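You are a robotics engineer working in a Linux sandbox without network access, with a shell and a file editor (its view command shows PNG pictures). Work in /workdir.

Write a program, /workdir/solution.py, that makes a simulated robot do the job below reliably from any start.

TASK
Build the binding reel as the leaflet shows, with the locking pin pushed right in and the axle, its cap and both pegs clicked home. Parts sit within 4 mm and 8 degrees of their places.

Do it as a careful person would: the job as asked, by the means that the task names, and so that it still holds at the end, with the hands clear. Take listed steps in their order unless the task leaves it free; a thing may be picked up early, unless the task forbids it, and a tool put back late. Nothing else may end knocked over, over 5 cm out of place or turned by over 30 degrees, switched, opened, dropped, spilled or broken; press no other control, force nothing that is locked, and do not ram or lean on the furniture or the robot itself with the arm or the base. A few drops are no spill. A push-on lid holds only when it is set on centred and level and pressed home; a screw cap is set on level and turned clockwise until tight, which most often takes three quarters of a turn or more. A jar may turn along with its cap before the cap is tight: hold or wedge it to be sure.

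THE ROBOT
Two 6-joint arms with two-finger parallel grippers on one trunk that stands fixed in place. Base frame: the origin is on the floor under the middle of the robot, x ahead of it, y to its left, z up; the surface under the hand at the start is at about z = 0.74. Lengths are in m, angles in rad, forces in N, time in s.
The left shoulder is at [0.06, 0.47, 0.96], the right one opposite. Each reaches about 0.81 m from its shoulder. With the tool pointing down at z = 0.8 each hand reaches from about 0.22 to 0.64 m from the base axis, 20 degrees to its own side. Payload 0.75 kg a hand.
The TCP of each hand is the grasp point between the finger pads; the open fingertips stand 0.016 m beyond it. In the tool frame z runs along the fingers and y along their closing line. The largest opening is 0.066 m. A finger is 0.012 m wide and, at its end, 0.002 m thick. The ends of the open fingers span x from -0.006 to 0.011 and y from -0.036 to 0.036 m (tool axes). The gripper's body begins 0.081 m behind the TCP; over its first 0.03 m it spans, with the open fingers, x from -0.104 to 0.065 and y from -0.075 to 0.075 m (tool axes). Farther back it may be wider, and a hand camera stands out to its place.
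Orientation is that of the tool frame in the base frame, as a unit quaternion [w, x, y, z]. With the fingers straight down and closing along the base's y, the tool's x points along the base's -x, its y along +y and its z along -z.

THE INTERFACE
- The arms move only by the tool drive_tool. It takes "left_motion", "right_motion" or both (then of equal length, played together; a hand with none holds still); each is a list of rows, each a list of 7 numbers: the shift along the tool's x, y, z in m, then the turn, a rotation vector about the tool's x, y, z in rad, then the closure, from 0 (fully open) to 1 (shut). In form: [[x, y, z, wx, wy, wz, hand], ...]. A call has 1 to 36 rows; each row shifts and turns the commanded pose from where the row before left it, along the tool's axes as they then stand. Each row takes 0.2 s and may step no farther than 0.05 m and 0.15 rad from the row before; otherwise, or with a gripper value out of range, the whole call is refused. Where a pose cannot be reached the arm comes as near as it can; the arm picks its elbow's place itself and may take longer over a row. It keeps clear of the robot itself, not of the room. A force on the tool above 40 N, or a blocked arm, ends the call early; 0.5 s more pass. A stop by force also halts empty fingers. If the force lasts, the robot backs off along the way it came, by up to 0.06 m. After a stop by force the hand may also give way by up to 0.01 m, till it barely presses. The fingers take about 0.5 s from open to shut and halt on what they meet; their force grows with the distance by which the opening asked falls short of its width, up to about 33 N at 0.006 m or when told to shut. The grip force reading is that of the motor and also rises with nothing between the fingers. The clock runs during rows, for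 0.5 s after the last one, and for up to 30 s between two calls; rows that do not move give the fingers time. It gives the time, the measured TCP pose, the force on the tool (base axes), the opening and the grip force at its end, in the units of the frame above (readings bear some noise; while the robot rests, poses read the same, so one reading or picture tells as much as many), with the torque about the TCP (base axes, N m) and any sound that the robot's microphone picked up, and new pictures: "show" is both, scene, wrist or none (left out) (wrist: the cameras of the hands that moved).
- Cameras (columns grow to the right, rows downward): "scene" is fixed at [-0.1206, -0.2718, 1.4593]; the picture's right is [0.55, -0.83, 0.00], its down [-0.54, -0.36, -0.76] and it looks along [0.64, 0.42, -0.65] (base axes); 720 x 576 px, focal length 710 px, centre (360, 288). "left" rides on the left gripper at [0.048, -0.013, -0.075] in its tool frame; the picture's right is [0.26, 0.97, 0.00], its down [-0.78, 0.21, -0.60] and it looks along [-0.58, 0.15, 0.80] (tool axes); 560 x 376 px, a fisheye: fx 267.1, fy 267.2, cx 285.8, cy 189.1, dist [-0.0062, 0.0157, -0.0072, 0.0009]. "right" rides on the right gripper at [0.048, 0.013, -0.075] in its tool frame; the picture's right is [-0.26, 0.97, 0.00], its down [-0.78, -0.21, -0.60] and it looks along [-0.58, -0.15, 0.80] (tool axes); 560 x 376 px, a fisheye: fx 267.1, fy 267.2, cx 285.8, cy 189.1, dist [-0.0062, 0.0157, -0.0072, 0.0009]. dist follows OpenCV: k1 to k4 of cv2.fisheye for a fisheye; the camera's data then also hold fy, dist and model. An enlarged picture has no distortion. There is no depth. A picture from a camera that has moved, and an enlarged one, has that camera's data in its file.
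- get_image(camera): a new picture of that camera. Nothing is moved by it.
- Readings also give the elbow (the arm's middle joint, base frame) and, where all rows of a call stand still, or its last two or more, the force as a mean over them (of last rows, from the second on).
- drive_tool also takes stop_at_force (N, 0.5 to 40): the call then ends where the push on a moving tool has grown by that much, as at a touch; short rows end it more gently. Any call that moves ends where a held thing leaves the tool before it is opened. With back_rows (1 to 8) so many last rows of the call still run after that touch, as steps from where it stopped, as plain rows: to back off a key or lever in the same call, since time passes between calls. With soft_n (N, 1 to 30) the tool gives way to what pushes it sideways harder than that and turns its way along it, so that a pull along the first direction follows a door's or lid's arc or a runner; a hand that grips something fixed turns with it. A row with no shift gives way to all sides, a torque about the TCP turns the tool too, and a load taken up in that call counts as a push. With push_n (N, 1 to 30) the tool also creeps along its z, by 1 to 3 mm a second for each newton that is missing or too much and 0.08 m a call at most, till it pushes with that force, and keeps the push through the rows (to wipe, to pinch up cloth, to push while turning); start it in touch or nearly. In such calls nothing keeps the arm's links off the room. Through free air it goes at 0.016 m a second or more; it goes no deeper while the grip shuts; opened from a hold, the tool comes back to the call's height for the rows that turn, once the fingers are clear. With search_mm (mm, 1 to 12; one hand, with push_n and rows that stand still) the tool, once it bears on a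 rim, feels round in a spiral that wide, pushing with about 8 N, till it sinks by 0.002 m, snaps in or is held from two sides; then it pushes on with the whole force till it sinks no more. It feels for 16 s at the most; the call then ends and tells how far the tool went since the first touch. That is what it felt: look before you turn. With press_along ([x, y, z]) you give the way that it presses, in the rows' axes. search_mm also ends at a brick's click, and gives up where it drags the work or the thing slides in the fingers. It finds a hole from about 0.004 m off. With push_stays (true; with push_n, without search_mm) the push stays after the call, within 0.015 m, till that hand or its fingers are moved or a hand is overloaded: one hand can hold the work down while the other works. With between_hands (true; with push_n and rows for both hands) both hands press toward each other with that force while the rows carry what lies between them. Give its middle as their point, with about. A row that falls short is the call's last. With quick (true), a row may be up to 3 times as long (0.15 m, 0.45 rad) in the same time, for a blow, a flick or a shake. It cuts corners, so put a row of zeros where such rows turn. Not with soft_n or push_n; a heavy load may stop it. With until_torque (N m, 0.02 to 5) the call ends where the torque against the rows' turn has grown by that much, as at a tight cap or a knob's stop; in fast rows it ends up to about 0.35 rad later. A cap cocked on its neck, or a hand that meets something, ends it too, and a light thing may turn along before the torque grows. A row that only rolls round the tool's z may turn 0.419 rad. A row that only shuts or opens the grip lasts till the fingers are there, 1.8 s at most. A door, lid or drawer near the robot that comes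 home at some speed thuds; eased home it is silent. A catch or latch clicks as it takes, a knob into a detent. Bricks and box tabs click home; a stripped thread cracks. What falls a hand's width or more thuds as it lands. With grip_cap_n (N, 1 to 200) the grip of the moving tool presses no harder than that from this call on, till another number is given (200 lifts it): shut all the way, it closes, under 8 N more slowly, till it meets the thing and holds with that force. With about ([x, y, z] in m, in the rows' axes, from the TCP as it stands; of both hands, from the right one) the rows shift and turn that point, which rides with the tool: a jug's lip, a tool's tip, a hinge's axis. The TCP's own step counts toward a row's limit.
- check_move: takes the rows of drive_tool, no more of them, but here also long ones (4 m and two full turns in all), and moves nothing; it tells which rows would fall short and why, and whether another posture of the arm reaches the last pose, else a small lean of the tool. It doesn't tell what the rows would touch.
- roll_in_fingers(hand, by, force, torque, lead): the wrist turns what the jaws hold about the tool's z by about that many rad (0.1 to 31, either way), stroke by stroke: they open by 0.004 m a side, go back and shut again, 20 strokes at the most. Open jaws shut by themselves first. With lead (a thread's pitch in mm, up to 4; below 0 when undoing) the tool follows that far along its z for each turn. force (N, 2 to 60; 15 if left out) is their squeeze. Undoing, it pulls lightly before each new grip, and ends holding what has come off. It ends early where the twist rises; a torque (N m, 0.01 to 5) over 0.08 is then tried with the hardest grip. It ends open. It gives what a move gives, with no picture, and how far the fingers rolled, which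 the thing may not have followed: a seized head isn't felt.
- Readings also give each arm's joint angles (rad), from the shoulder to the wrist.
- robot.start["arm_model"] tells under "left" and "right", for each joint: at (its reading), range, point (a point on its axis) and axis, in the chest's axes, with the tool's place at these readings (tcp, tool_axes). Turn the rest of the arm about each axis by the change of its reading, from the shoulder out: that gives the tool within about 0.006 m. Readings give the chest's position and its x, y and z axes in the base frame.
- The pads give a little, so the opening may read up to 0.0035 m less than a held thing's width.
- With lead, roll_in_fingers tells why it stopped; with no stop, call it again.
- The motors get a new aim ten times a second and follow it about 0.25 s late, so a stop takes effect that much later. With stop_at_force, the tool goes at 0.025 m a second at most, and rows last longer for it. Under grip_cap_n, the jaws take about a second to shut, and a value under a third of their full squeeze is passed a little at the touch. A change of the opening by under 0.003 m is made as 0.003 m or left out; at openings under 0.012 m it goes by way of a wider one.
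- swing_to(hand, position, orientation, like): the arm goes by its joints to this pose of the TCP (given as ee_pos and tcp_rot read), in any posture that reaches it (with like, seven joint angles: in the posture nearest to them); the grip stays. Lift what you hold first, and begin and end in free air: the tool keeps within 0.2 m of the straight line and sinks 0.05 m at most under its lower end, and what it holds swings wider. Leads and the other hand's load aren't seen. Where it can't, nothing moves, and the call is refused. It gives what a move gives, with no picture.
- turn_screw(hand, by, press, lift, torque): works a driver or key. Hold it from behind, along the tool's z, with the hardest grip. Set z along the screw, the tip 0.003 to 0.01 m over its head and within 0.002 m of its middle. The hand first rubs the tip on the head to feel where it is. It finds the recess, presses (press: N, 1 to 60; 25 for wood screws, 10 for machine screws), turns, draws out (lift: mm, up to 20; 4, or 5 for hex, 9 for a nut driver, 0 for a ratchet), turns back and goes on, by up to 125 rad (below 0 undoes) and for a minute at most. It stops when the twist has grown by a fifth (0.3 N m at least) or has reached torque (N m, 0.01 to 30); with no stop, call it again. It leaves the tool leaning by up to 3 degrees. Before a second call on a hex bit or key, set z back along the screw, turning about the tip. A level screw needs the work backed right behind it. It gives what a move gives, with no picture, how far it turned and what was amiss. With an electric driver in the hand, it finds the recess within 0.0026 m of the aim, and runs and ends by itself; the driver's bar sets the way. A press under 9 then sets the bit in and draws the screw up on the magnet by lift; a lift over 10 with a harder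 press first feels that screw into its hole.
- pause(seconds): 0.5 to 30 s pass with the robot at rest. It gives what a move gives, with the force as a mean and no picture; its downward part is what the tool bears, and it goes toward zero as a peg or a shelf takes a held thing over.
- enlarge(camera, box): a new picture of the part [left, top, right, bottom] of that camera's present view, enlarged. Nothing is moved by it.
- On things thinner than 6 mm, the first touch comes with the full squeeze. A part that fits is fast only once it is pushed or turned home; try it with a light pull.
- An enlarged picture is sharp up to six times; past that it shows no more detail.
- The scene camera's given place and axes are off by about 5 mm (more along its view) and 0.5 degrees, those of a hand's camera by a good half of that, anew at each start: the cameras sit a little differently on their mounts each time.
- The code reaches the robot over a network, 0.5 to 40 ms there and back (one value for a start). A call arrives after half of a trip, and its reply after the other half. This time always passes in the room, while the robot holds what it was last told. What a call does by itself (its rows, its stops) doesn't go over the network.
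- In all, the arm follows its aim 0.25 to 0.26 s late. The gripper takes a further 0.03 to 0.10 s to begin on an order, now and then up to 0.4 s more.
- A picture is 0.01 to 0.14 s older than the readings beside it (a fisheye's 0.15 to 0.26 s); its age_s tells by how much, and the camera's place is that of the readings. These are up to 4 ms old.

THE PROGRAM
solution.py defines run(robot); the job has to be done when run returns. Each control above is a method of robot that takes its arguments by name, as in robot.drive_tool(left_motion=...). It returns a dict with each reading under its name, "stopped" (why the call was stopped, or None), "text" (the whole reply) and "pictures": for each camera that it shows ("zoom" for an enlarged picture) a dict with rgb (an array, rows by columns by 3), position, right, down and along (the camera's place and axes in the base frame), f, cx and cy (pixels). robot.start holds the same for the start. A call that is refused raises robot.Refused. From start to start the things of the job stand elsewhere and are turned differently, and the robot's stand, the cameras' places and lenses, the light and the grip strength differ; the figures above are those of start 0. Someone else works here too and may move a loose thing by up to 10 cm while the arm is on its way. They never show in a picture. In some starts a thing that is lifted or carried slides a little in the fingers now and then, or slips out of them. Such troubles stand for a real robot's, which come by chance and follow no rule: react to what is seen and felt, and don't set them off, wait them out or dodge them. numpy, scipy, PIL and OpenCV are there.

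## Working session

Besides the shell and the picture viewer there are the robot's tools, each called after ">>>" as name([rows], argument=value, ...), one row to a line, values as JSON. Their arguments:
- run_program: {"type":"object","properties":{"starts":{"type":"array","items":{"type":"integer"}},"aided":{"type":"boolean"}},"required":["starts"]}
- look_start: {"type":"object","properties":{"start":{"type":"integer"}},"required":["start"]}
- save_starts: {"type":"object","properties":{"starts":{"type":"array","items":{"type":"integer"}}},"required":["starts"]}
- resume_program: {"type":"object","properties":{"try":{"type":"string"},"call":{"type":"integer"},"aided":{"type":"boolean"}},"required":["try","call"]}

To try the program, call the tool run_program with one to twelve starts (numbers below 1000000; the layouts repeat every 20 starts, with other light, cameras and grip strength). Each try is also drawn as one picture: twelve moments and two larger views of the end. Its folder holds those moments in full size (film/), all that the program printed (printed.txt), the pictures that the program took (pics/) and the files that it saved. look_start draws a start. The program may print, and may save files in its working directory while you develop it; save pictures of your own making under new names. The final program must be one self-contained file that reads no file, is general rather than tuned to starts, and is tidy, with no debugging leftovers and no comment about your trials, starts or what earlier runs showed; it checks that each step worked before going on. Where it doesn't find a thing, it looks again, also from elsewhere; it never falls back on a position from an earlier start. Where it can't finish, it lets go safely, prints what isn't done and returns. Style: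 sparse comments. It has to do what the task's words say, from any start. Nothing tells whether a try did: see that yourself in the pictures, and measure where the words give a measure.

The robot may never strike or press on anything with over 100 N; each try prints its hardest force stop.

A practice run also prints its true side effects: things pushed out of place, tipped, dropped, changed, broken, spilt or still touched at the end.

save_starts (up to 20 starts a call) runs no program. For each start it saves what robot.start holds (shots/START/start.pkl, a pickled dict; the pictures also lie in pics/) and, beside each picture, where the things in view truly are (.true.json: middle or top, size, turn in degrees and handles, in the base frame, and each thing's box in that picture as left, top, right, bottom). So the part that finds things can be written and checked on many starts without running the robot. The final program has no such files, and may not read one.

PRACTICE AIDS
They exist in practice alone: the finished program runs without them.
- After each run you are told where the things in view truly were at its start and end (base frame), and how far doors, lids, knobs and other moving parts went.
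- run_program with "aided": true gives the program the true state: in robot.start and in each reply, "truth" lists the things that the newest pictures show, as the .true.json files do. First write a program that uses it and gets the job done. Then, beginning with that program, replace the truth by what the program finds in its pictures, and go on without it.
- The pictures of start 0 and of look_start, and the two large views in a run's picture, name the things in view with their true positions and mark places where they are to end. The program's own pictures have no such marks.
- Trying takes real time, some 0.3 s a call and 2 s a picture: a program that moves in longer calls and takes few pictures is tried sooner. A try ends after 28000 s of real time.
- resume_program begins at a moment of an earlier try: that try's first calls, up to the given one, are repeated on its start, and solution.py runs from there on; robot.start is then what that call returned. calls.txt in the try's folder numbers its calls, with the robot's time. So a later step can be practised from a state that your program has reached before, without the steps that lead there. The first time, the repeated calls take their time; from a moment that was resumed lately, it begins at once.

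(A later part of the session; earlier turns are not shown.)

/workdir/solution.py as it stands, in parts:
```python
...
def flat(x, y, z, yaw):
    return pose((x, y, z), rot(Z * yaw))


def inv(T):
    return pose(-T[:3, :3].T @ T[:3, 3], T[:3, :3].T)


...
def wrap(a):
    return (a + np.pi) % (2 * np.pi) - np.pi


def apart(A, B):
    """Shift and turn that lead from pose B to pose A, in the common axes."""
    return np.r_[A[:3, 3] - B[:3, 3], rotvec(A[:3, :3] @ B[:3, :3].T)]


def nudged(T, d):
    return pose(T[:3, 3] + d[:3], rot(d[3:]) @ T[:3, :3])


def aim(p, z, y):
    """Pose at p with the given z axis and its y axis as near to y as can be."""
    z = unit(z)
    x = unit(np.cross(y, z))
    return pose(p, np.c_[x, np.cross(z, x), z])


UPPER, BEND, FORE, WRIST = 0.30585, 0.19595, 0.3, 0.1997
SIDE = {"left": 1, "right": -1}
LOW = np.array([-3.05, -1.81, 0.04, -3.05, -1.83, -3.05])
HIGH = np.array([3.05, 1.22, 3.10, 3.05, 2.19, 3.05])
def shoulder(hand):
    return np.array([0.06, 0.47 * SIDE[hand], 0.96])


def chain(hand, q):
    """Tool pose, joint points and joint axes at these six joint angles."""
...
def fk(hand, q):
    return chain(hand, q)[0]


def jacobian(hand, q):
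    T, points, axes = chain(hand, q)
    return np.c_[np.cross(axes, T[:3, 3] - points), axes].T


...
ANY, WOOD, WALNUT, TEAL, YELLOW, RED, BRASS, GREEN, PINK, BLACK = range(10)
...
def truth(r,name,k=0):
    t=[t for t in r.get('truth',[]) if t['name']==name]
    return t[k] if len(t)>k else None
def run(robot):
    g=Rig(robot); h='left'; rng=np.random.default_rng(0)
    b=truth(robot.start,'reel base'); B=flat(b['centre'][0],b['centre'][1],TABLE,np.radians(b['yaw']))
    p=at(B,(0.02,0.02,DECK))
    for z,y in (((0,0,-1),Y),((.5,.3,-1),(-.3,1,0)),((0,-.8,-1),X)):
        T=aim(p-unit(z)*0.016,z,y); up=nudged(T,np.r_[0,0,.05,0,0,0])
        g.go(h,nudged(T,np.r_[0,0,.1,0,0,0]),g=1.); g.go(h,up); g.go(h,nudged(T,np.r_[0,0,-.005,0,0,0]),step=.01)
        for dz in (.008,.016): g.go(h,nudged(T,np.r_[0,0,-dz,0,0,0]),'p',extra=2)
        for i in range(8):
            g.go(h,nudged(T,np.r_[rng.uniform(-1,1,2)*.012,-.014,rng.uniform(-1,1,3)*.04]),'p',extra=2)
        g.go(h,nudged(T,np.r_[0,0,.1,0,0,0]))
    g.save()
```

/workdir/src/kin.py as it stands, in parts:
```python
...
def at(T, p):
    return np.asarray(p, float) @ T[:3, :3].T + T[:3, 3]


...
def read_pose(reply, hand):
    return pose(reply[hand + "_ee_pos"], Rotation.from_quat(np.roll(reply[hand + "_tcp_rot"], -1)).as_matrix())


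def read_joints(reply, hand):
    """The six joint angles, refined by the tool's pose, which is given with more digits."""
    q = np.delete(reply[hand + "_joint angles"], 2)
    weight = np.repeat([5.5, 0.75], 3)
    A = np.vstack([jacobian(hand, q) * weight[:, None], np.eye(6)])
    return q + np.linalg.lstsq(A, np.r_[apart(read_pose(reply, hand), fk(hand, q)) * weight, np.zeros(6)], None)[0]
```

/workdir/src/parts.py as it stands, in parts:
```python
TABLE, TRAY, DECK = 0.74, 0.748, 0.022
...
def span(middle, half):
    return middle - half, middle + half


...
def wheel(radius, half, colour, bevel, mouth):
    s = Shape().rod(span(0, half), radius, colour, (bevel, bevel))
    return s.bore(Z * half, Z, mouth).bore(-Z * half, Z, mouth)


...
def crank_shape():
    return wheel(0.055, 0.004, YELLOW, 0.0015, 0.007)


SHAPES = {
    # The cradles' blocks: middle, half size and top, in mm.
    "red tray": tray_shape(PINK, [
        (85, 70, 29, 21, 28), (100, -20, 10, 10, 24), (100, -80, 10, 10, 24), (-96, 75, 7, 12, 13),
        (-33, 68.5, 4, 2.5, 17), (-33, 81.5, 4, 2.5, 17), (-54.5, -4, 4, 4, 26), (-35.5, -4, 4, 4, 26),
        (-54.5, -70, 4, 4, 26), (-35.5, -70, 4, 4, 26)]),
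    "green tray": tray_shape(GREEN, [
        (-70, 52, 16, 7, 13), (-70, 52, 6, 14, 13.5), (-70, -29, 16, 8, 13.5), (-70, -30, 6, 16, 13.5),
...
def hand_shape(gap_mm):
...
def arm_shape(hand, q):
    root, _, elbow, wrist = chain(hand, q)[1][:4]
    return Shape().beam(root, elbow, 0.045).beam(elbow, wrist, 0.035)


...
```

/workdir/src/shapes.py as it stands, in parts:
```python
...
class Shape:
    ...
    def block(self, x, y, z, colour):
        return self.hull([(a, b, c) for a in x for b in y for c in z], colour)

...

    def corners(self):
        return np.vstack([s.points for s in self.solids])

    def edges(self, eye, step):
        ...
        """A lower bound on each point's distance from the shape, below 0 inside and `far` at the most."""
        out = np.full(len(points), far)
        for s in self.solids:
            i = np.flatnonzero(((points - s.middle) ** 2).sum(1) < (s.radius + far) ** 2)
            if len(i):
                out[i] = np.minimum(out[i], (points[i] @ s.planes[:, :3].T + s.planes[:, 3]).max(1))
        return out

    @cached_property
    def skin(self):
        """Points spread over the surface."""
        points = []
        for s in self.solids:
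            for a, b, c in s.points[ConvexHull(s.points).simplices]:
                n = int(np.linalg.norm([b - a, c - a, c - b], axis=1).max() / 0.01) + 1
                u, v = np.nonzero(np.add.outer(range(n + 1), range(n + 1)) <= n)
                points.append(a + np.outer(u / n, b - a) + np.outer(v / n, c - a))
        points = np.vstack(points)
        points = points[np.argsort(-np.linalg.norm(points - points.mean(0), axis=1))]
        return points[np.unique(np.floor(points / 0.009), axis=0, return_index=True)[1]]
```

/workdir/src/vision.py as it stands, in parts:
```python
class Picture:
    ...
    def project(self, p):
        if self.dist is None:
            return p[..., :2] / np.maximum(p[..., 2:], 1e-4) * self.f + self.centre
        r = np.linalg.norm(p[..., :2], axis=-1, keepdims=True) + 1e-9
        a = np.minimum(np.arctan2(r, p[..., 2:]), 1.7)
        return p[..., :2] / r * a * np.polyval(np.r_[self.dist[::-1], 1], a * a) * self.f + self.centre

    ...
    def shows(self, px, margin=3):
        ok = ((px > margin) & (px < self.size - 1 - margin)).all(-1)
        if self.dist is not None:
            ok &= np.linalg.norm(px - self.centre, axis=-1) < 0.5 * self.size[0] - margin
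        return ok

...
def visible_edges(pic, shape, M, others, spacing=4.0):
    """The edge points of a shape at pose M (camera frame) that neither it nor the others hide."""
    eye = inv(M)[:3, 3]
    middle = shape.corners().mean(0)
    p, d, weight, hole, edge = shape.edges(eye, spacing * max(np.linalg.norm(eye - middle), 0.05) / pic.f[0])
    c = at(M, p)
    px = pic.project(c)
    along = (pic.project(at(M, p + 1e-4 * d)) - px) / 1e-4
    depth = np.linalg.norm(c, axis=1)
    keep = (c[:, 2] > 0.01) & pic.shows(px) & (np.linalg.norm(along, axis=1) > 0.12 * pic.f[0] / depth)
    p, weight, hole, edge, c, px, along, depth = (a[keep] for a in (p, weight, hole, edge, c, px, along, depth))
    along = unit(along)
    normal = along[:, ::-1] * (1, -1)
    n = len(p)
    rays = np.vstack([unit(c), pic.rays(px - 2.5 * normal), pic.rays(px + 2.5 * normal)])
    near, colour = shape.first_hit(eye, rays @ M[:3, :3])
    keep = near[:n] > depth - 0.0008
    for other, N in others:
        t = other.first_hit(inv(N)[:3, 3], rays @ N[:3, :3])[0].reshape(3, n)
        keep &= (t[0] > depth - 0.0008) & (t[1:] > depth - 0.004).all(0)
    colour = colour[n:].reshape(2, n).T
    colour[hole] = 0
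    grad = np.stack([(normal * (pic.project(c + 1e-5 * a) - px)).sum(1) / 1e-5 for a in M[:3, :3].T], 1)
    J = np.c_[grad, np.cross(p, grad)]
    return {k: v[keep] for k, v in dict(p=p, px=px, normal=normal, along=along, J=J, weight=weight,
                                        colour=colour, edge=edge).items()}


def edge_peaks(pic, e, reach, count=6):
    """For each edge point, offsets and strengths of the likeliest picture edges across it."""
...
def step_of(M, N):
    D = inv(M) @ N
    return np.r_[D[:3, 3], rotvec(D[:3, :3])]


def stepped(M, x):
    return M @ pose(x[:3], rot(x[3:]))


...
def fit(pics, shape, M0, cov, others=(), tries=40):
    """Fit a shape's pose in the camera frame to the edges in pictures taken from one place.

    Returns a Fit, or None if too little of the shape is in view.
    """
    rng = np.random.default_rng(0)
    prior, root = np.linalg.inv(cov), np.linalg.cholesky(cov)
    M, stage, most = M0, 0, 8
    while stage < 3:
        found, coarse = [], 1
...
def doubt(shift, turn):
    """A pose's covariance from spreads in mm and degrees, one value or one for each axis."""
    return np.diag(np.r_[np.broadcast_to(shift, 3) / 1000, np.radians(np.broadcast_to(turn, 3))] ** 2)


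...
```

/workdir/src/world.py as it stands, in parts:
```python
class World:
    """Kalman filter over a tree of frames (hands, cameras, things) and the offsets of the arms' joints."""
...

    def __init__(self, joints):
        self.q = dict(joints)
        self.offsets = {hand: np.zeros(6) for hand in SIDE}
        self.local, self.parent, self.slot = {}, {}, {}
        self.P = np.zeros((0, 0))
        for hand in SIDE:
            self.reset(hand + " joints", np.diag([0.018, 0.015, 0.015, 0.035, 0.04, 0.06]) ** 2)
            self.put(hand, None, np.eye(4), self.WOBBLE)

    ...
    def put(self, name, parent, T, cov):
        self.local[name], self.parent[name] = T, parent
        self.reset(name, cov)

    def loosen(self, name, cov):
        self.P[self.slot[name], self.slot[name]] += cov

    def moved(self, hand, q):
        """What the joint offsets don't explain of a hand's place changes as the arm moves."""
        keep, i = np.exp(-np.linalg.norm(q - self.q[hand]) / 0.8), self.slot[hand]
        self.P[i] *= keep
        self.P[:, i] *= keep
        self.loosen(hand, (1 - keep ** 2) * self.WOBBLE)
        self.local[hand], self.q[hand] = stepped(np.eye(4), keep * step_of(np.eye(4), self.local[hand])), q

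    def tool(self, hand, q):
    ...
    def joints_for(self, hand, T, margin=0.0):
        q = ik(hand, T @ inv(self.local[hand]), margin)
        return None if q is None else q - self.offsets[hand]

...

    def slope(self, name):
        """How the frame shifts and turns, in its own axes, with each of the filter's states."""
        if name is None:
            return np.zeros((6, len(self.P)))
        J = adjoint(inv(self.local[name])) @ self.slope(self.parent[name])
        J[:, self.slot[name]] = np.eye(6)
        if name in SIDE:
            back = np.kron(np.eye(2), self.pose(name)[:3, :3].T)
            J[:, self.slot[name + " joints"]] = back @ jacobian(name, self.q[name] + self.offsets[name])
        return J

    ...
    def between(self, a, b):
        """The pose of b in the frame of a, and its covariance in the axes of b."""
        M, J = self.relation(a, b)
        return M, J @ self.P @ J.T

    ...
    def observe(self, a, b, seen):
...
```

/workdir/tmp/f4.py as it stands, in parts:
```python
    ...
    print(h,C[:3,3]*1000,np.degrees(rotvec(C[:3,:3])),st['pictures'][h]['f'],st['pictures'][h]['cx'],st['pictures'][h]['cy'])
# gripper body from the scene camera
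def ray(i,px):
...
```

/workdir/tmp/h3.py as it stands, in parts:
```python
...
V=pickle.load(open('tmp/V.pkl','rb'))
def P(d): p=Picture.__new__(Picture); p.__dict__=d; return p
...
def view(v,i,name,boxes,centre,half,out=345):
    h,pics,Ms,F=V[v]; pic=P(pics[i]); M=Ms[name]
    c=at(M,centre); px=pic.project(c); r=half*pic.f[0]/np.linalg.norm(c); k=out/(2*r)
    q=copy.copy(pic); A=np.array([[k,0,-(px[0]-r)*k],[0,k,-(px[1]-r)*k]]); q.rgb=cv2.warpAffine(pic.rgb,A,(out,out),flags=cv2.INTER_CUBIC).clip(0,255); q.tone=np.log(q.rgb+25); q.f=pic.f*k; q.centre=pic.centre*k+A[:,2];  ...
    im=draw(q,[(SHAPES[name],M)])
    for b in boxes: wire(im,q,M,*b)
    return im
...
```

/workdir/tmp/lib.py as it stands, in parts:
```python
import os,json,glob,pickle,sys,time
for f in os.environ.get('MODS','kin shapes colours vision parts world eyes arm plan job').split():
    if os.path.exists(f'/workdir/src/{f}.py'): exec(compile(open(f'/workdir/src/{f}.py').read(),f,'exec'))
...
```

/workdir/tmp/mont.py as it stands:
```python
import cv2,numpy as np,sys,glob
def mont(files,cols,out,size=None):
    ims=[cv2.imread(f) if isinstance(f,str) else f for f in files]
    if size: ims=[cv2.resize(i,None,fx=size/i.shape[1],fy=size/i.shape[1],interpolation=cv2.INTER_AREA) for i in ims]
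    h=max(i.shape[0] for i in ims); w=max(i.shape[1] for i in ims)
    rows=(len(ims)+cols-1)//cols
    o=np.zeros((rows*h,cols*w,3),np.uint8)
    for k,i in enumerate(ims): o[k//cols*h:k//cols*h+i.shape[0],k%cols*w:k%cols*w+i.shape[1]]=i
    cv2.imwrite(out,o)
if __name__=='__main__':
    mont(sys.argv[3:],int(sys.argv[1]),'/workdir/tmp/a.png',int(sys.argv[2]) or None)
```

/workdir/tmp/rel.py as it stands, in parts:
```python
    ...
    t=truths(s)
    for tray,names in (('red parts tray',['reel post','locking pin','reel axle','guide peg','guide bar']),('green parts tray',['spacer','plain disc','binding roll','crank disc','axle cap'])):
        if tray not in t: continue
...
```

```bash
cd /workdir && python3 tmp/mont.py 4 340 runs/005_start3/pics/0{03,04,05,06,07,08,11}_zoom.png runs/005_start3/pics/002_left.png; python3 - <<'E'
exec(open('/workdir/tmp/h3.py').read().split("if __name__")[0])
ims=[]
for v in range(8,len(V)):
    h,pics,Ms,F=V[v]
    if h!='right': continue
    best=None
    for i,p in enumerate(pics):
        pic=P(p); c=at(Ms['crank disc'],(0.02,0,0.015))
        if pic.shows(pic.project(c),40) and c[2]>0: best=i
    if best is not None: ims.append(view(v,best,'crank disc',[],(0.0,0,0.01),.07))
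print(len(V),len(ims)); mont(ims[:4],4,'tmp/b.png')
E
```

```text
16 5
```

View /workdir/tmp/a.png

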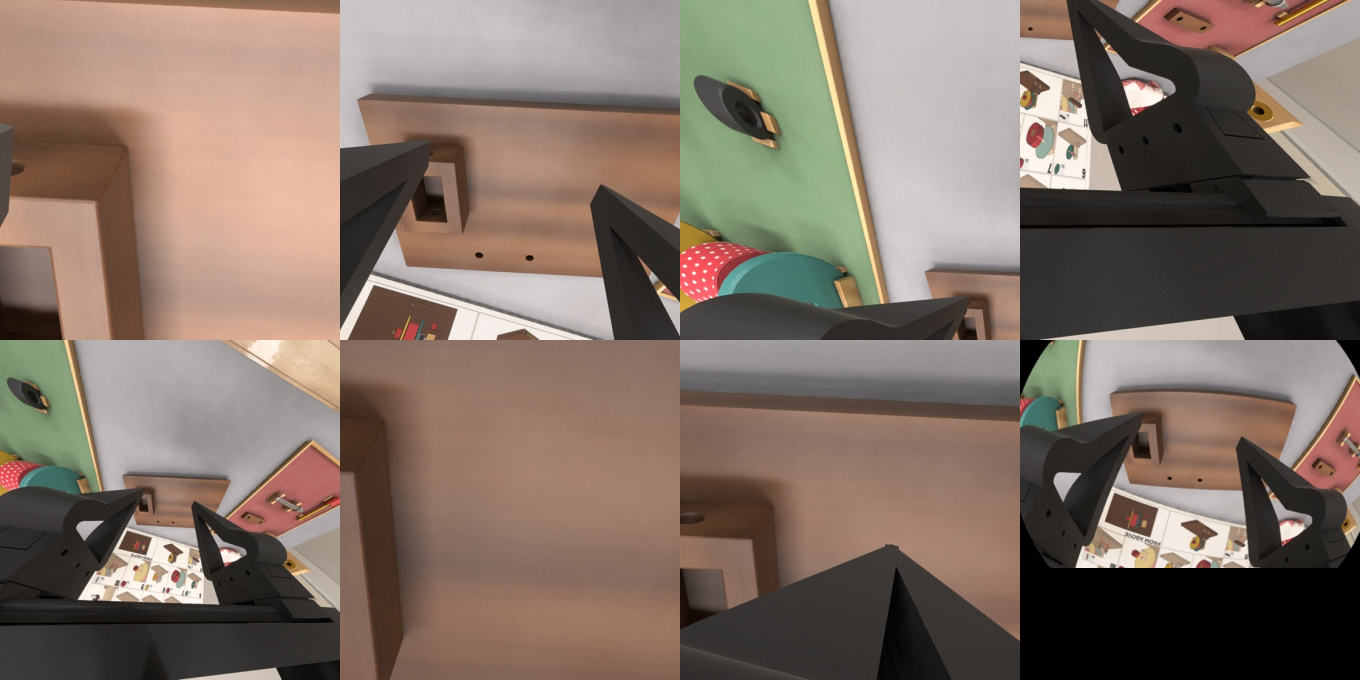

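View /workdir/tmp/b.png

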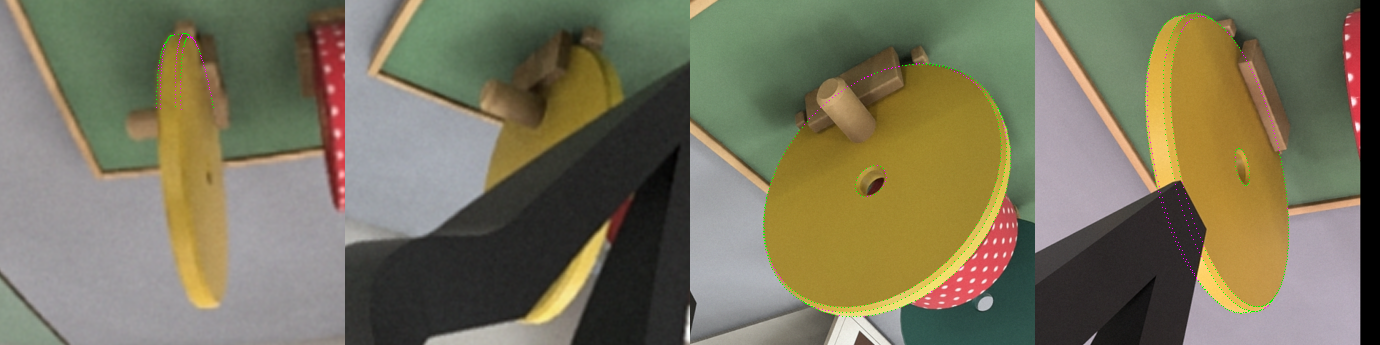

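```bash
cd /workdir && python3 - <<'E'
import re
p=open('src/parts.py').read()
p=p.replace('''    return wheel(0.055, 0.004, YELLOW, 0.0015, 0.007)
''','''    return wheel(0.055, 0.004, YELLOW, 0.0015, 0.007).block(span(0.036, 0.008), span(0, 0.008), (0.004, 0.03), WOOD)
''')
open('src/parts.py','w').write(p)
w=open('src/world.py').read()
w=w.replace('''    def __init__(self, joints):
        self.q = dict(joints)
''','''    def __init__(self, start):
        self.q = {hand: read_joints(start, hand) for hand in SIDE}
        self.gap = {hand: start[hand + "_finger_gap"] for hand in SIDE}
''')
w=w.replace('''    def moved(self, hand, q):
        """What the joint offsets don't explain of a hand's place changes as the arm moves."""
        keep, i = np.exp(-np.linalg.norm(q - self.q[hand]) / 0.8), self.slot[hand]
        self.P[i] *= keep
        self.P[:, i] *= keep
        self.loosen(hand, (1 - keep ** 2) * self.WOBBLE)
        self.local[hand], self.q[hand] = stepped(np.eye(4), keep * step_of(np.eye(4), self.local[hand])), q
''','''    def read(self, reply):
        """Take in new readings. What the joint offsets don't explain of a hand's place changes as it moves."""
        for hand in SIDE:
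            q, i = read_joints(reply, hand), self.slot[hand]
            keep = np.exp(-max(np.linalg.norm(q - self.q[hand]) - 0.003, 0) / 0.8)
            self.P[i] *= keep
            self.P[:, i] *= keep
            self.loosen(hand, (1 - keep ** 2) * self.WOBBLE)
            self.local[hand] = stepped(np.eye(4), keep * step_of(np.eye(4), self.local[hand]))
            self.q[hand], self.gap[hand] = q, reply[hand + "_finger_gap"]
''')
w=w.replace('''    def slope(self, name):''','''    def bodies(self):
        found = {name: (shape, self.pose(name)) for name, shape in SHAPES.items() if name in self.local}
        for hand in SIDE:
            found[hand] = hand_shape(round(self.gap[hand] * 1000)), self.pose(hand)
            found[hand + " arm"] = arm_shape(hand, self.q[hand] + self.offsets[hand]), np.eye(4)
        return found

    def slope(self, name):''')
open('src/world.py','w').write(w)
E
cat > src/arm.py <<'E'


OPENING = 0.066
# For each joint: N m/rad, and in rad the lag by friction, the lag at rest and the least step that it makes.
STIFFNESS = np.array([64, 200, 170, 52, 90, 6.0])
SLACK = np.array([2.5, 13, 5, 3, 4.5, 4]) / 1000
SAG = np.array([0, -8, 0, 0, -4, 0]) / 1000
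JUMP = np.array([2.5, 2.5, 2.5, 5, 5, 6]) / 1000


class Trouble(Exception):
    pass


class Arm:
    """Drives one arm by its joints and makes up for their friction and give."""

    def __init__(self, robot, world, hand):
        self.robot, self.world, self.hand = robot, world, hand
        self.aim, self.closure = self.q.copy(), 0.0

    @property
    def q(self):
        return self.world.q[self.hand]

    @property
    def pose(self):
        return self.world.pose(self.hand)

    @property
    def gap(self):
        return self.world.gap[self.hand]

    def joints(self, T):
        q = self.world.joints_for(self.hand, T)
        if q is None:
            raise Trouble(f"the {self.hand} hand can't reach that far")
        return q

    def drive(self, aims=(), rest=0, pace=1.0, **options):
        rows, last = [], self.aim
        for goal in aims:
            reach = np.abs(jacobian(self.hand, last)[:3] * (goal - last)).sum() / 0.05 + np.abs(goal - last).sum() / 0.15
            path = [fk(self.hand, q) for q in np.linspace(last, goal, int(3 * reach / pace) + 2)]
            begin = path[0]
            for T, after in zip(path[1:], path[2:] + [None]):
                d = None if after is None else step_of(begin, after) / pace
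                if d is None or np.linalg.norm(d[:3]) > 0.045 or np.linalg.norm(d[3:]) > 0.14:
                    rows.append([*map(float, step_of(begin, T)), self.closure])
                    begin = T
            last = goal
        rows += [[0.0] * 6 + [self.closure]] * rest
        self.aim = last.copy()
        for i in range(0, len(rows), 36):
            reply = self.robot.drive_tool(**{self.hand + "_motion": rows[i:i + 36]}, **options)
            self.world.read(reply)
            if reply["stopped"]:
                self.aim = self.q.copy()
                break
        return reply

    def follow(self, path, pace=1.0):
        """Move through free air along these joint angles."""
        way = np.clip((path[-1] - [self.q, *path][max(len(path) - 4, 0)]) / 0.01, -1, 1)
        lags = [SAG + SLACK * np.clip((b - a) / 0.005, -1, 1) for a, b in zip([self.q, *path], path)]
        reply = self.drive(np.add(path, lags), 1, pace)
        if reply["stopped"]:
            raise Trouble(f"the {self.hand} arm was stopped: {reply['stopped']}")
        # The robot's own aim is not told, so the lag that shows corrects what is believed of it.
        excess = self.aim - self.q - lags[-1]
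        self.aim -= np.where(np.abs(way) == 1, excess - np.clip(excess / 2, -0.003, 0.003), 0)

    def line(self, T, pace=0.5):
        start = self.pose
        d = apart(T, start)
        n = int(max(np.linalg.norm(d[:3]) / 0.02, np.linalg.norm(d[3:]) / 0.1)) + 1
        self.follow([self.joints(nudged(start, d * i / n)) for i in range(1, n + 1)], pace)

    def trim(self, T, point, within, loose=None, tries=10):
        """Bring a point of the tool to where it is at pose T, moving only joints whose least step helps."""
        weight = np.diag([1, 1, 1, 0.04, 0.04, 0.04])
        if loose is not None:
            weight[:3, :3] -= 0.7 * np.outer(loose, loose)
        boost = np.zeros(6)
        for _ in range(tries):
            error = weight @ apart(T @ pose(point), self.pose @ pose(point))
            if np.linalg.norm(error) < within:
                break
            J = jacobian(self.hand, self.q + self.world.offsets[self.hand])
            J[:3] += np.cross(J[3:].T, self.pose[:3, :3] @ point).T
            J = weight @ J
            best = np.inf, None
            for chosen in (np.arange(1, 64)[:, None] >> np.arange(6) & 1) > 0:
                step = np.zeros(6)
                step[chosen] = np.linalg.lstsq(np.vstack([J[:, chosen], 0.01 * np.eye(6)[chosen][:, chosen]]),
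                                               np.r_[error, np.zeros(chosen.sum())], None)[0]
                step = np.sign(step) * np.maximum(np.abs(step), JUMP)
                cost = ((error - J @ step) ** 2).sum() + ((J * JUMP * 0.6 * chosen) ** 2).sum()
                best = min(best, (cost, step), key=lambda pair: pair[0])
            step, before = best[1], self.q
            way = np.sign(step)
            resting = self.q + SAG + np.clip(self.aim - self.q - SAG, -0.5 * SLACK, 0.5 * SLACK)
            self.drive([np.where(way, self.q + step + SAG + way * SLACK + boost * (boost * way > 0), resting)], 1)
            boost = np.where(way * (self.q - before) < 0.4 * np.abs(step), boost * (boost * way > 0) + way * 0.002, 0)
        return np.linalg.norm(weight @ apart(T @ pose(point), self.pose @ pose(point)))

    def give(self, force, point=(0, 0, 0), torque=(0, 0, 0)):
        """How far the joints' aims must lead for the tool to exert this force and torque."""
        torque = torque + np.cross(self.pose[:3, :3] @ point, force)
        return jacobian(self.hand, self.q + self.world.offsets[self.hand]).T @ np.r_[force, torque] / STIFFNESS

    def relax(self):
        return self.drive([self.q + SAG], 1)

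    def grip(self, gap):
        self.closure = float(np.clip(1 - gap / OPENING, 0, 1))
        return self.drive(rest=3)
E
cat > src/eyes.py <<'E'


def white_of(rgb):
    """The camera's colour cast, from the pixels that are nearly grey."""
    rgb = np.asarray(rgb, float)[::3, ::3, :3].reshape(-1, 3)
    value = rgb.max(1)
    white = np.median(rgb[(value - rgb.min(1) < 0.2 * value) & (value > 90) & (value < 245)], 0)
    return white / white.mean()


class Eyes:
    """Takes pictures and tells the world's filter where the things in them are."""

    def __init__(self, robot, world):
        self.robot, self.world, self.lens, self.white = robot, world, {}, {}
        for camera, data in robot.start["pictures"].items():
            self.white[camera] = white_of(data["rgb"])
            pic = self.lens[camera] = Picture(data, self.white[camera])
            if camera in SIDE:
                mount = inv(read_pose(robot.start, camera)) @ pic.pose
                world.put(camera + " camera", camera, mount, doubt((3, 3, 5), 0.35))
            else:
                world.put("scene camera", None, pic.pose, doubt((4, 4, 7), 0.4))

    def shoot(self, camera, spots=()):
        """The whole view, and an enlarged picture of each ball (centre, radius) that is in it."""
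        self.world.read(self.robot.pause(seconds=0.5))
        lens, view = self.lens[camera], inv(self.world.pose(camera + " camera"))
        shots = [self.robot.get_image(camera=camera)["pictures"][camera]]
        for centre, radius in spots:
            c = at(view, centre)
            px, half = lens.project(c), max(radius / np.linalg.norm(c) * lens.f[0], 45)
            if c[2] > 0 and lens.shows(px, 10) and half < 190:
                px = np.clip(px, half, np.maximum(lens.size - half, half))
                box = np.clip(np.r_[px - half, px + half], 0, np.tile(lens.size, 2))
                shots.append(self.robot.enlarge(camera=camera, box=[int(b) for b in box])["pictures"]["zoom"])
        return [Picture(data, self.white[camera]) for data in shots]

    def match(self, camera, pics, name, looser=0):
        view = inv(self.world.pose(camera + " camera"))
        bodies = {other: (shape, view @ T) for other, (shape, T) in self.world.bodies().items()}
        M, cov = self.world.between(camera + " camera", name)
        shape = bodies.pop(name)[0]
        return fit(pics, shape, M, 2 * cov + doubt(0.5, 0.2) + looser, list(bodies.values()))

    def measure(self, camera, pics, name):
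        """Refine where a thing is; tells whether it was seen about where it is thought to be."""
        seen = self.match(camera, pics, name)
        good = bool(seen and seen.share > 0.4 and seen.support > 25)
        if good:
            self.world.observe(camera + " camera", name, seen)
        return good

    def look(self, camera, names, spots=()):
        pics = self.shoot(camera, spots)
        return {name for name in names if self.measure(camera, pics, name)}

    def calibrate(self, hand):
        """Find how the hand's camera sits from the outlines of its open fingers."""
        return self.look(hand, [hand], [(at(self.world.pose(hand), (0.004, 0, 0)), 0.055)])
E
cat > src/plan.py <<'E'


class Room:
    """How freely one hand, with what it holds, can be placed among the other things."""

    def __init__(self, world, hand, gap=None, skip=(), load=None):
        self.world, self.hand = world, hand
        bodies = world.bodies()
        held = [name for name in bodies if world.parent.get(name) == hand]
        gap = world.gap[hand] if gap is None else gap
        self.points = np.vstack([hand_shape(2 * round(gap * 500)).skin] + ([] if load is None else [load])
                                + [at(world.local[name], SHAPES[name].skin) for name in held if name not in skip])
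        self.things = [(shape, inv(T), at(T, shape.middle)) for name, (shape, T) in bodies.items()
                       if name not in (hand, hand + " arm", *held, *skip)]
        trays = [world.pose(name)[0, 3] for name in ("red tray", "green tray") if name in world.local]
        self.leaflet = np.mean(trays or [0.39]) + 0.195

    def clearance(self, q, far=0.03):
        T, joints, _ = chain(self.hand, q + self.world.offsets[self.hand])
        points = at(T @ self.world.local[self.hand], self.points)
        forearm = np.linspace(joints[2], joints[3], 8)
        behind = np.maximum(self.leaflet + 0.4 * (points[:, 2] - TABLE) - points[:, 0], points[:, 2] - 1.02)
        least = min(far, points[:, 2].min() - TABLE, np.maximum(behind, np.abs(points[:, 1] - 0.2) - 0.3).min())
        for shape, back, middle in self.things:
            near = points[((points - middle) ** 2).sum(1) < (shape.radius + least) ** 2]
            if len(near) and least > 0:
                least = min(least, shape.clearance(at(back, near), least).min())
            if np.linalg.norm(forearm - middle, axis=1).min() < shape.radius + 0.08:
                least = min(least, shape.clearance(at(back, forearm), 0.08).min() - 0.045)
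        return least

    def ease(self, T):
        """From 0 at the arm's limits to 1 well within them; None out of reach."""
        q = self.world.joints_for(self.hand, T, 0.004)
        if q is None:
            return None, -1.0
        true = q + self.world.offsets[self.hand]
        stretch = UPPER + FORE - np.linalg.norm(chain(self.hand, true)[1][3] - shoulder(self.hand))
        return q, min(stretch / 0.06, (true - LOW).min() / 0.5, (HIGH - true).min() / 0.5, 1.0)

    def rate(self, poses, wanted=0.012):
        """How good a run of poses is: above 0 if all are within reach and touch nothing."""
        joints, ease = zip(*map(self.ease, poses))
        if min(ease) < 0:
            return -1.0
        free = min(self.clearance(q, wanted) for q in joints) / wanted
        return np.sqrt(min(ease) * free) if free > 0 else free / 10

    def route(self, goal):
        """Joint angles that lead to the goal, in an arc over what stands in the way."""
        start, t = self.world.q[self.hand], np.linspace(0, 1, 17)[:, None]
        ends = self.clearance(start), self.clearance(goal)
        wanted = np.minimum(np.minimum(ends[0] * 0.7 + t * 0.1, ends[1] * 0.7 + (1 - t) * 0.1), 0.025)[:, 0]
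        best = -np.inf, None
        for lift, early in ((0, 1), (0.15, 1), (0.3, 1), (0.3, 0.4), (0.5, 0.4), (0.7, 0.4), (0.7, 0)):
            s = t if early == 1 else np.clip((t - 0.5) * (1.6 - early) + 0.5, 0, 1)
            path = start + s * (goal - start)
            path[:, 1] -= lift * np.sin(np.pi * t[:, 0]) ** 0.8
            spare = min(self.clearance(q) - need for q, need in zip(path[1:-1], wanted[1:-1]))
            if spare >= 0:
                return list(path[1:])
            best = max(best, (spare, path), key=lambda pair: pair[0])
        return None
E
python3 - <<'E'
s=open('/workdir/src/shapes.py').read()
s=s.replace('''    def corners(self):
        return np.vstack([s.points for s in self.solids])
''','''    @cached_property
    def corners(self):
        return np.vstack([s.points for s in self.solids])

    @cached_property
    def middle(self):
        return (self.corners.min(0) + self.corners.max(0)) / 2

    @cached_property
    def radius(self):
        return np.linalg.norm(self.corners - self.middle, axis=1).max()
''')
open('/workdir/src/shapes.py','w').write(s)
s=open('/workdir/src/vision.py').read()
s=s.replace('''    middle = shape.corners().mean(0)
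''','').replace('np.linalg.norm(eye - middle)','np.linalg.norm(eye - shape.middle)')
open('/workdir/src/vision.py','w').write(s)
E
cat > exp/dev.py <<'E'


import pickle, time, os
np.set_printoptions(suppress=True, precision=2, linewidth=200)
MM = np.array([1e3] * 3 + [57.3] * 3)
TRUE = {"reel base": "base", "reel post": "post", "locking pin": "pin", "binding roll": "roll", "guide bar": "bar",
        "reel axle": "axle", "axle cap": "cap", "guide peg": "peg", "green parts tray": "green tray", "red parts tray": "red tray"}


class Spy:
    """Development wrapper: counts calls and keeps replies."""
    def __init__(self, robot, n=0):
        self.r, self.n, self.start, self.Refused, self.truth, self.log = robot, n, robot.start, robot.Refused, {}, []
        self.note(robot.start)

    def note(self, reply):
        for t in reply.get("truth") or []:
            self.truth[TRUE.get(t["name"], t["name"])] = dict(t, n=self.n)
        if "t" in reply:
            self.last = reply

    def __getattr__(self, name):
        if name.startswith("__"): raise AttributeError(name)
        def call(**kw):
            self.n += 1
            reply = getattr(self.r, name)(**kw)
            self.note(reply)
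            self.log.append((self.n, name, kw, {k: v for k, v in reply.items() if k != "pictures"}))
            odd = [l for l in reply["text"].split("\n") if not l.startswith(("t:", "left_", "right_", "chest", "left joints", "right joints"))] if "t" in reply else []
            if odd: print("   #%d" % self.n, name, odd, reply["stopped"] or "")
            return reply
        return call

    def __getstate__(self):
        return {}


def true_flat(spy, name):
    t = spy.truth[name]
    yaw = np.radians(t["yaw"])
    if "tray" in name: yaw = wrap(2 * (yaw + np.pi / 2)) / 2
    return flat(t["centre"][0], t["centre"][1], TABLE, yaw)


def overlay(pic, items, others=()):
    im = np.ascontiguousarray(np.clip(pic.rgb, 0, 255).astype(np.uint8)[..., ::-1])
    for k, (shape, M) in enumerate(items):
        e = visible_edges(pic, shape, M, [o for j, o in enumerate(items) if j != k] + list(others), 4.0)
        if len(e["p"]):
            o, s = edge_peaks(pic, e, 3, 1)
            for p, oo, ss in zip(e["px"], o[:, 0], s[:, 0]):
                x, y = np.round(p).astype(int)
                im[y:y + 2, x:x + 2] = (0, 255, 0) if abs(oo) < 1.5 and ss > .15 else (255, 0, 255)
    return im


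_match, _look, _shoot = Eyes.match, Eyes.look, Eyes.shoot
def match(self, camera, pics, name, *a, **k):
    M = self.world.between(camera + " camera", name)[0]
    f = _match(self, camera, pics, name, *a, **k)
    d = step_of(M, f.pose) * MM if f else 0
    self.notes.append(f"{name} {f.share:.2f}/{f.support:.0f} {np.linalg.norm(d[:3]):.1f}mm {np.linalg.norm(d[3:]):.1f}d" if f else name + " -")
    return f
def shoot(self, camera, *a, **k):
    self.notes = []
    self.pics = _shoot(self, camera, *a, **k)
    os.makedirs("looks", exist_ok=True)
    pickle.dump((camera, self.world.__dict__, [dict(p.__dict__, rgb=p.rgb.astype(np.float16), tone=None) for p in self.pics]), open("looks/%04d.pkl" % self.robot.n, "wb"))
    return self.pics
def look(self, camera, *a, **k):
    seen = _look(self, camera, *a, **k)
    print(f" #{self.robot.n} {camera[0]}:", "; ".join(self.notes))
    pickle.dump(self.world.__dict__, open("looks/%04d.after" % self.robot.n, "wb"))
    return seen
Eyes.match, Eyes.look, Eyes.shoot = match, look, shoot
E
cat > exp/f1.py <<'E'


def run(robot):
    robot = Spy(robot)
    world = World(robot.start); eyes = Eyes(robot, world)
    arms = {h: Arm(robot, world, h) for h in SIDE}
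    for h in SIDE:
        m = world.local[h + " camera"]; eyes.calibrate(h); print(step_of(m, world.local[h + " camera"]) * MM)
    rng = np.random.default_rng(0)
    for h, T0 in (("left", aim((.48, .15, .92), (0, -.4, -1), X)), ("right", aim((.45, .05, .95), (0, .9, -.45), -X))):
        a = arms[h]
        a.follow(Room(world, h).route(a.joints(T0)))
        print(h, a.q, apart(a.pose, T0) * MM)
        out = []
        for i in range(14):
            T = nudged(T0, rng.normal(size=6) * [.01, .01, .01, .03, .03, .03])
            a.line(T); e0 = np.linalg.norm(apart(a.pose, T)[:3]); n = robot.n
            e = a.trim(T, np.array([0, 0, .02]), .0006, X if i % 2 else None)
            n = robot.n - n; P = a.pose; world.read(robot.pause(seconds=1))
            out.append((e0 * 1e3, e * 1e3, n, np.linalg.norm(apart(a.pose, P)[:3]) * 1e3))
        print(np.array(out).T)
        r = robot.swing_to(hand=h, position=[*map(float, fk(h, a.aim)[:3, 3])], orientation=[*map(float, np.roll(Rotation.from_matrix(fk(h, a.aim)[:3, :3]).as_quat(), 1))])
        P = a.pose; world.read(r); print("swing", apart(a.pose, P) * MM, r["t"])
        a.follow(Room(world, h).route(a.joints(aim((.35, .45 * SIDE[h], 1.0), -Z, Y))))
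    pickle.dump(robot.log, open("log.pkl", "wb"))
E
cat > build.sh <<'E'
#!/bin/bash
# usage: build.sh [extra dev files...]
cd /workdir
f=""; for m in kin shapes colours vision parts world arm eyes find plan job; do [ -f src/$m.py ] && f="$f src/$m.py"; done
cat $f "$@" > solution.py && python3 -m py_compile solution.py
E
chmod +x build.sh; ./build.sh exp/dev.py exp/f1.py; sed -i "s/kin shapes colours vision parts world eyes arm plan job/kin shapes colours vision parts world arm eyes find plan job/" tmp/lib.py; grep -n "corners()" src/*.py
```

```text
(no output)
```

>>> run_program(starts=[29], aided=true)

```text
start 29: the program ran to its end; ended at 285 s after 263 calls; force stops 0; side effects: none; picture: runs/014_start29/film.png
truly, at the start (base frame, m): reel base middle [0.434, 0.262, 0.766], turned -86.0 degrees; reel post middle [0.529, 0.66, 0.808], turned -96.0 degrees; locking pin middle [0.382, 0.665, 0.757], turned -90.0 degrees; spacer middle [0.372, 0.011, 0.761], turned -164.0 degrees; plain disc middle [0.517, 0.038, 0.803], turned -167.0 degrees; binding roll middle [0.516, -0.029, 0.786], turned -164.0 degrees; crank disc middle [0.515, -0.11, 0.803], turned 89.0 degrees; guide bar middle [0.474, 0.588, 0.754], turned -99.0 degrees; reel axle middle [0.399, 0.562, 0.765], turned -91.0 degrees; axle cap middle [0.37, -0.071, 0.762], turned 92.0 degrees; guide peg middle [0.544, 0.57, 0.776], turned -90.0 degrees; guide peg middle [0.544, 0.51, 0.776], turned -90.0 degrees; green parts tray middle [0.441, -0.042, 0.755], turned -91.0 degrees; red parts tray middle [0.444, 0.59, 0.754], turned -90.0 degrees; binding reel leaflet middle [0.748, 0.219, 0.873], turned -81.0 degrees
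truly, at the end (base frame, m): reel base middle [0.434, 0.262, 0.766], turned -86.0 degrees; reel post middle [0.529, 0.66, 0.808], turned -96.0 degrees; locking pin middle [0.382, 0.665, 0.757], turned -90.0 degrees; spacer middle [0.372, 0.011, 0.761], turned -164.0 degrees; plain disc middle [0.517, 0.038, 0.803], turned -167.0 degrees; binding roll middle [0.516, -0.029, 0.786], turned -164.0 degrees; crank disc middle [0.515, -0.11, 0.803], turned 89.0 degrees; guide bar middle [0.474, 0.588, 0.754], turned -99.0 degrees; reel axle middle [0.399, 0.562, 0.765], turned -91.0 degrees; axle cap middle [0.37, -0.071, 0.762], turned 92.0 degrees; guide peg middle [0.544, 0.57, 0.776], turned -90.0 degrees; guide peg middle [0.544, 0.51, 0.776], turned -90.0 degrees; red parts tray middle [0.444, 0.59, 0.754], turned -90.0 degrees
 #3 l: left 0.76/579 10.8mm 0.3d
[-1.19  4.47  9.94  0.16  0.01  0.09]
 #6 r: right 0.89/627 1.8mm 0.7d
[-0.86 -0.04 -1.12 -0.08 -0.4   0.24]
left [ 0.53  0.51  1.35  0.36  1.1  -1.18] [-0.62 -0.05 -0.49  0.36 -0.26 -0.25]
[[ 1.57  2.82  0.7   1.97  1.48  1.64  1.23  1.32  2.52  2.05  1.63  2.84  6.47  2.48]
 [ 0.58  0.51  0.48  0.85  0.56  0.44  0.54  1.59  1.25  0.89  0.74  0.43  2.07  0.55]
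 [ 8.    1.    2.   10.    9.    8.    2.   10.   10.   10.   10.    6.   10.    3.  ]
 [ 0.28  0.08  0.17  0.12  0.53  0.16  0.26  0.16  0.44  0.18  0.05  1.27  1.59  0.68]]
swing [ 1.42 -0.45 -1.5  -0.15 -0.53  0.15] 139.8
right [ 0.72  0.7   1.25  1.28  0.77 -1.65] [ 1.67 -0.91  0.71 -0.1  -0.35 -0.48]
[[ 2.58  1.03  2.82  1.55  2.63  3.4   2.08  1.75  1.53  2.4   2.09  2.19  2.65  1.07]
 [ 0.33  1.19  0.52  0.53  0.84  0.64  1.56  0.58  0.55  0.32  1.    0.6   2.19  0.54]
 [ 3.   10.    4.    0.   10.   10.   10.    3.   10.   10.   10.    2.   10.    4.  ]
 [ 0.48  0.52  0.42  0.19  0.21  0.28  0.3   0.18  0.15  0.6   0.09  0.19  0.19  0.28]]
swing [ 0.44 -0.96 -3.06 -0.32 -0.41 -0.1 ] 280.3
```

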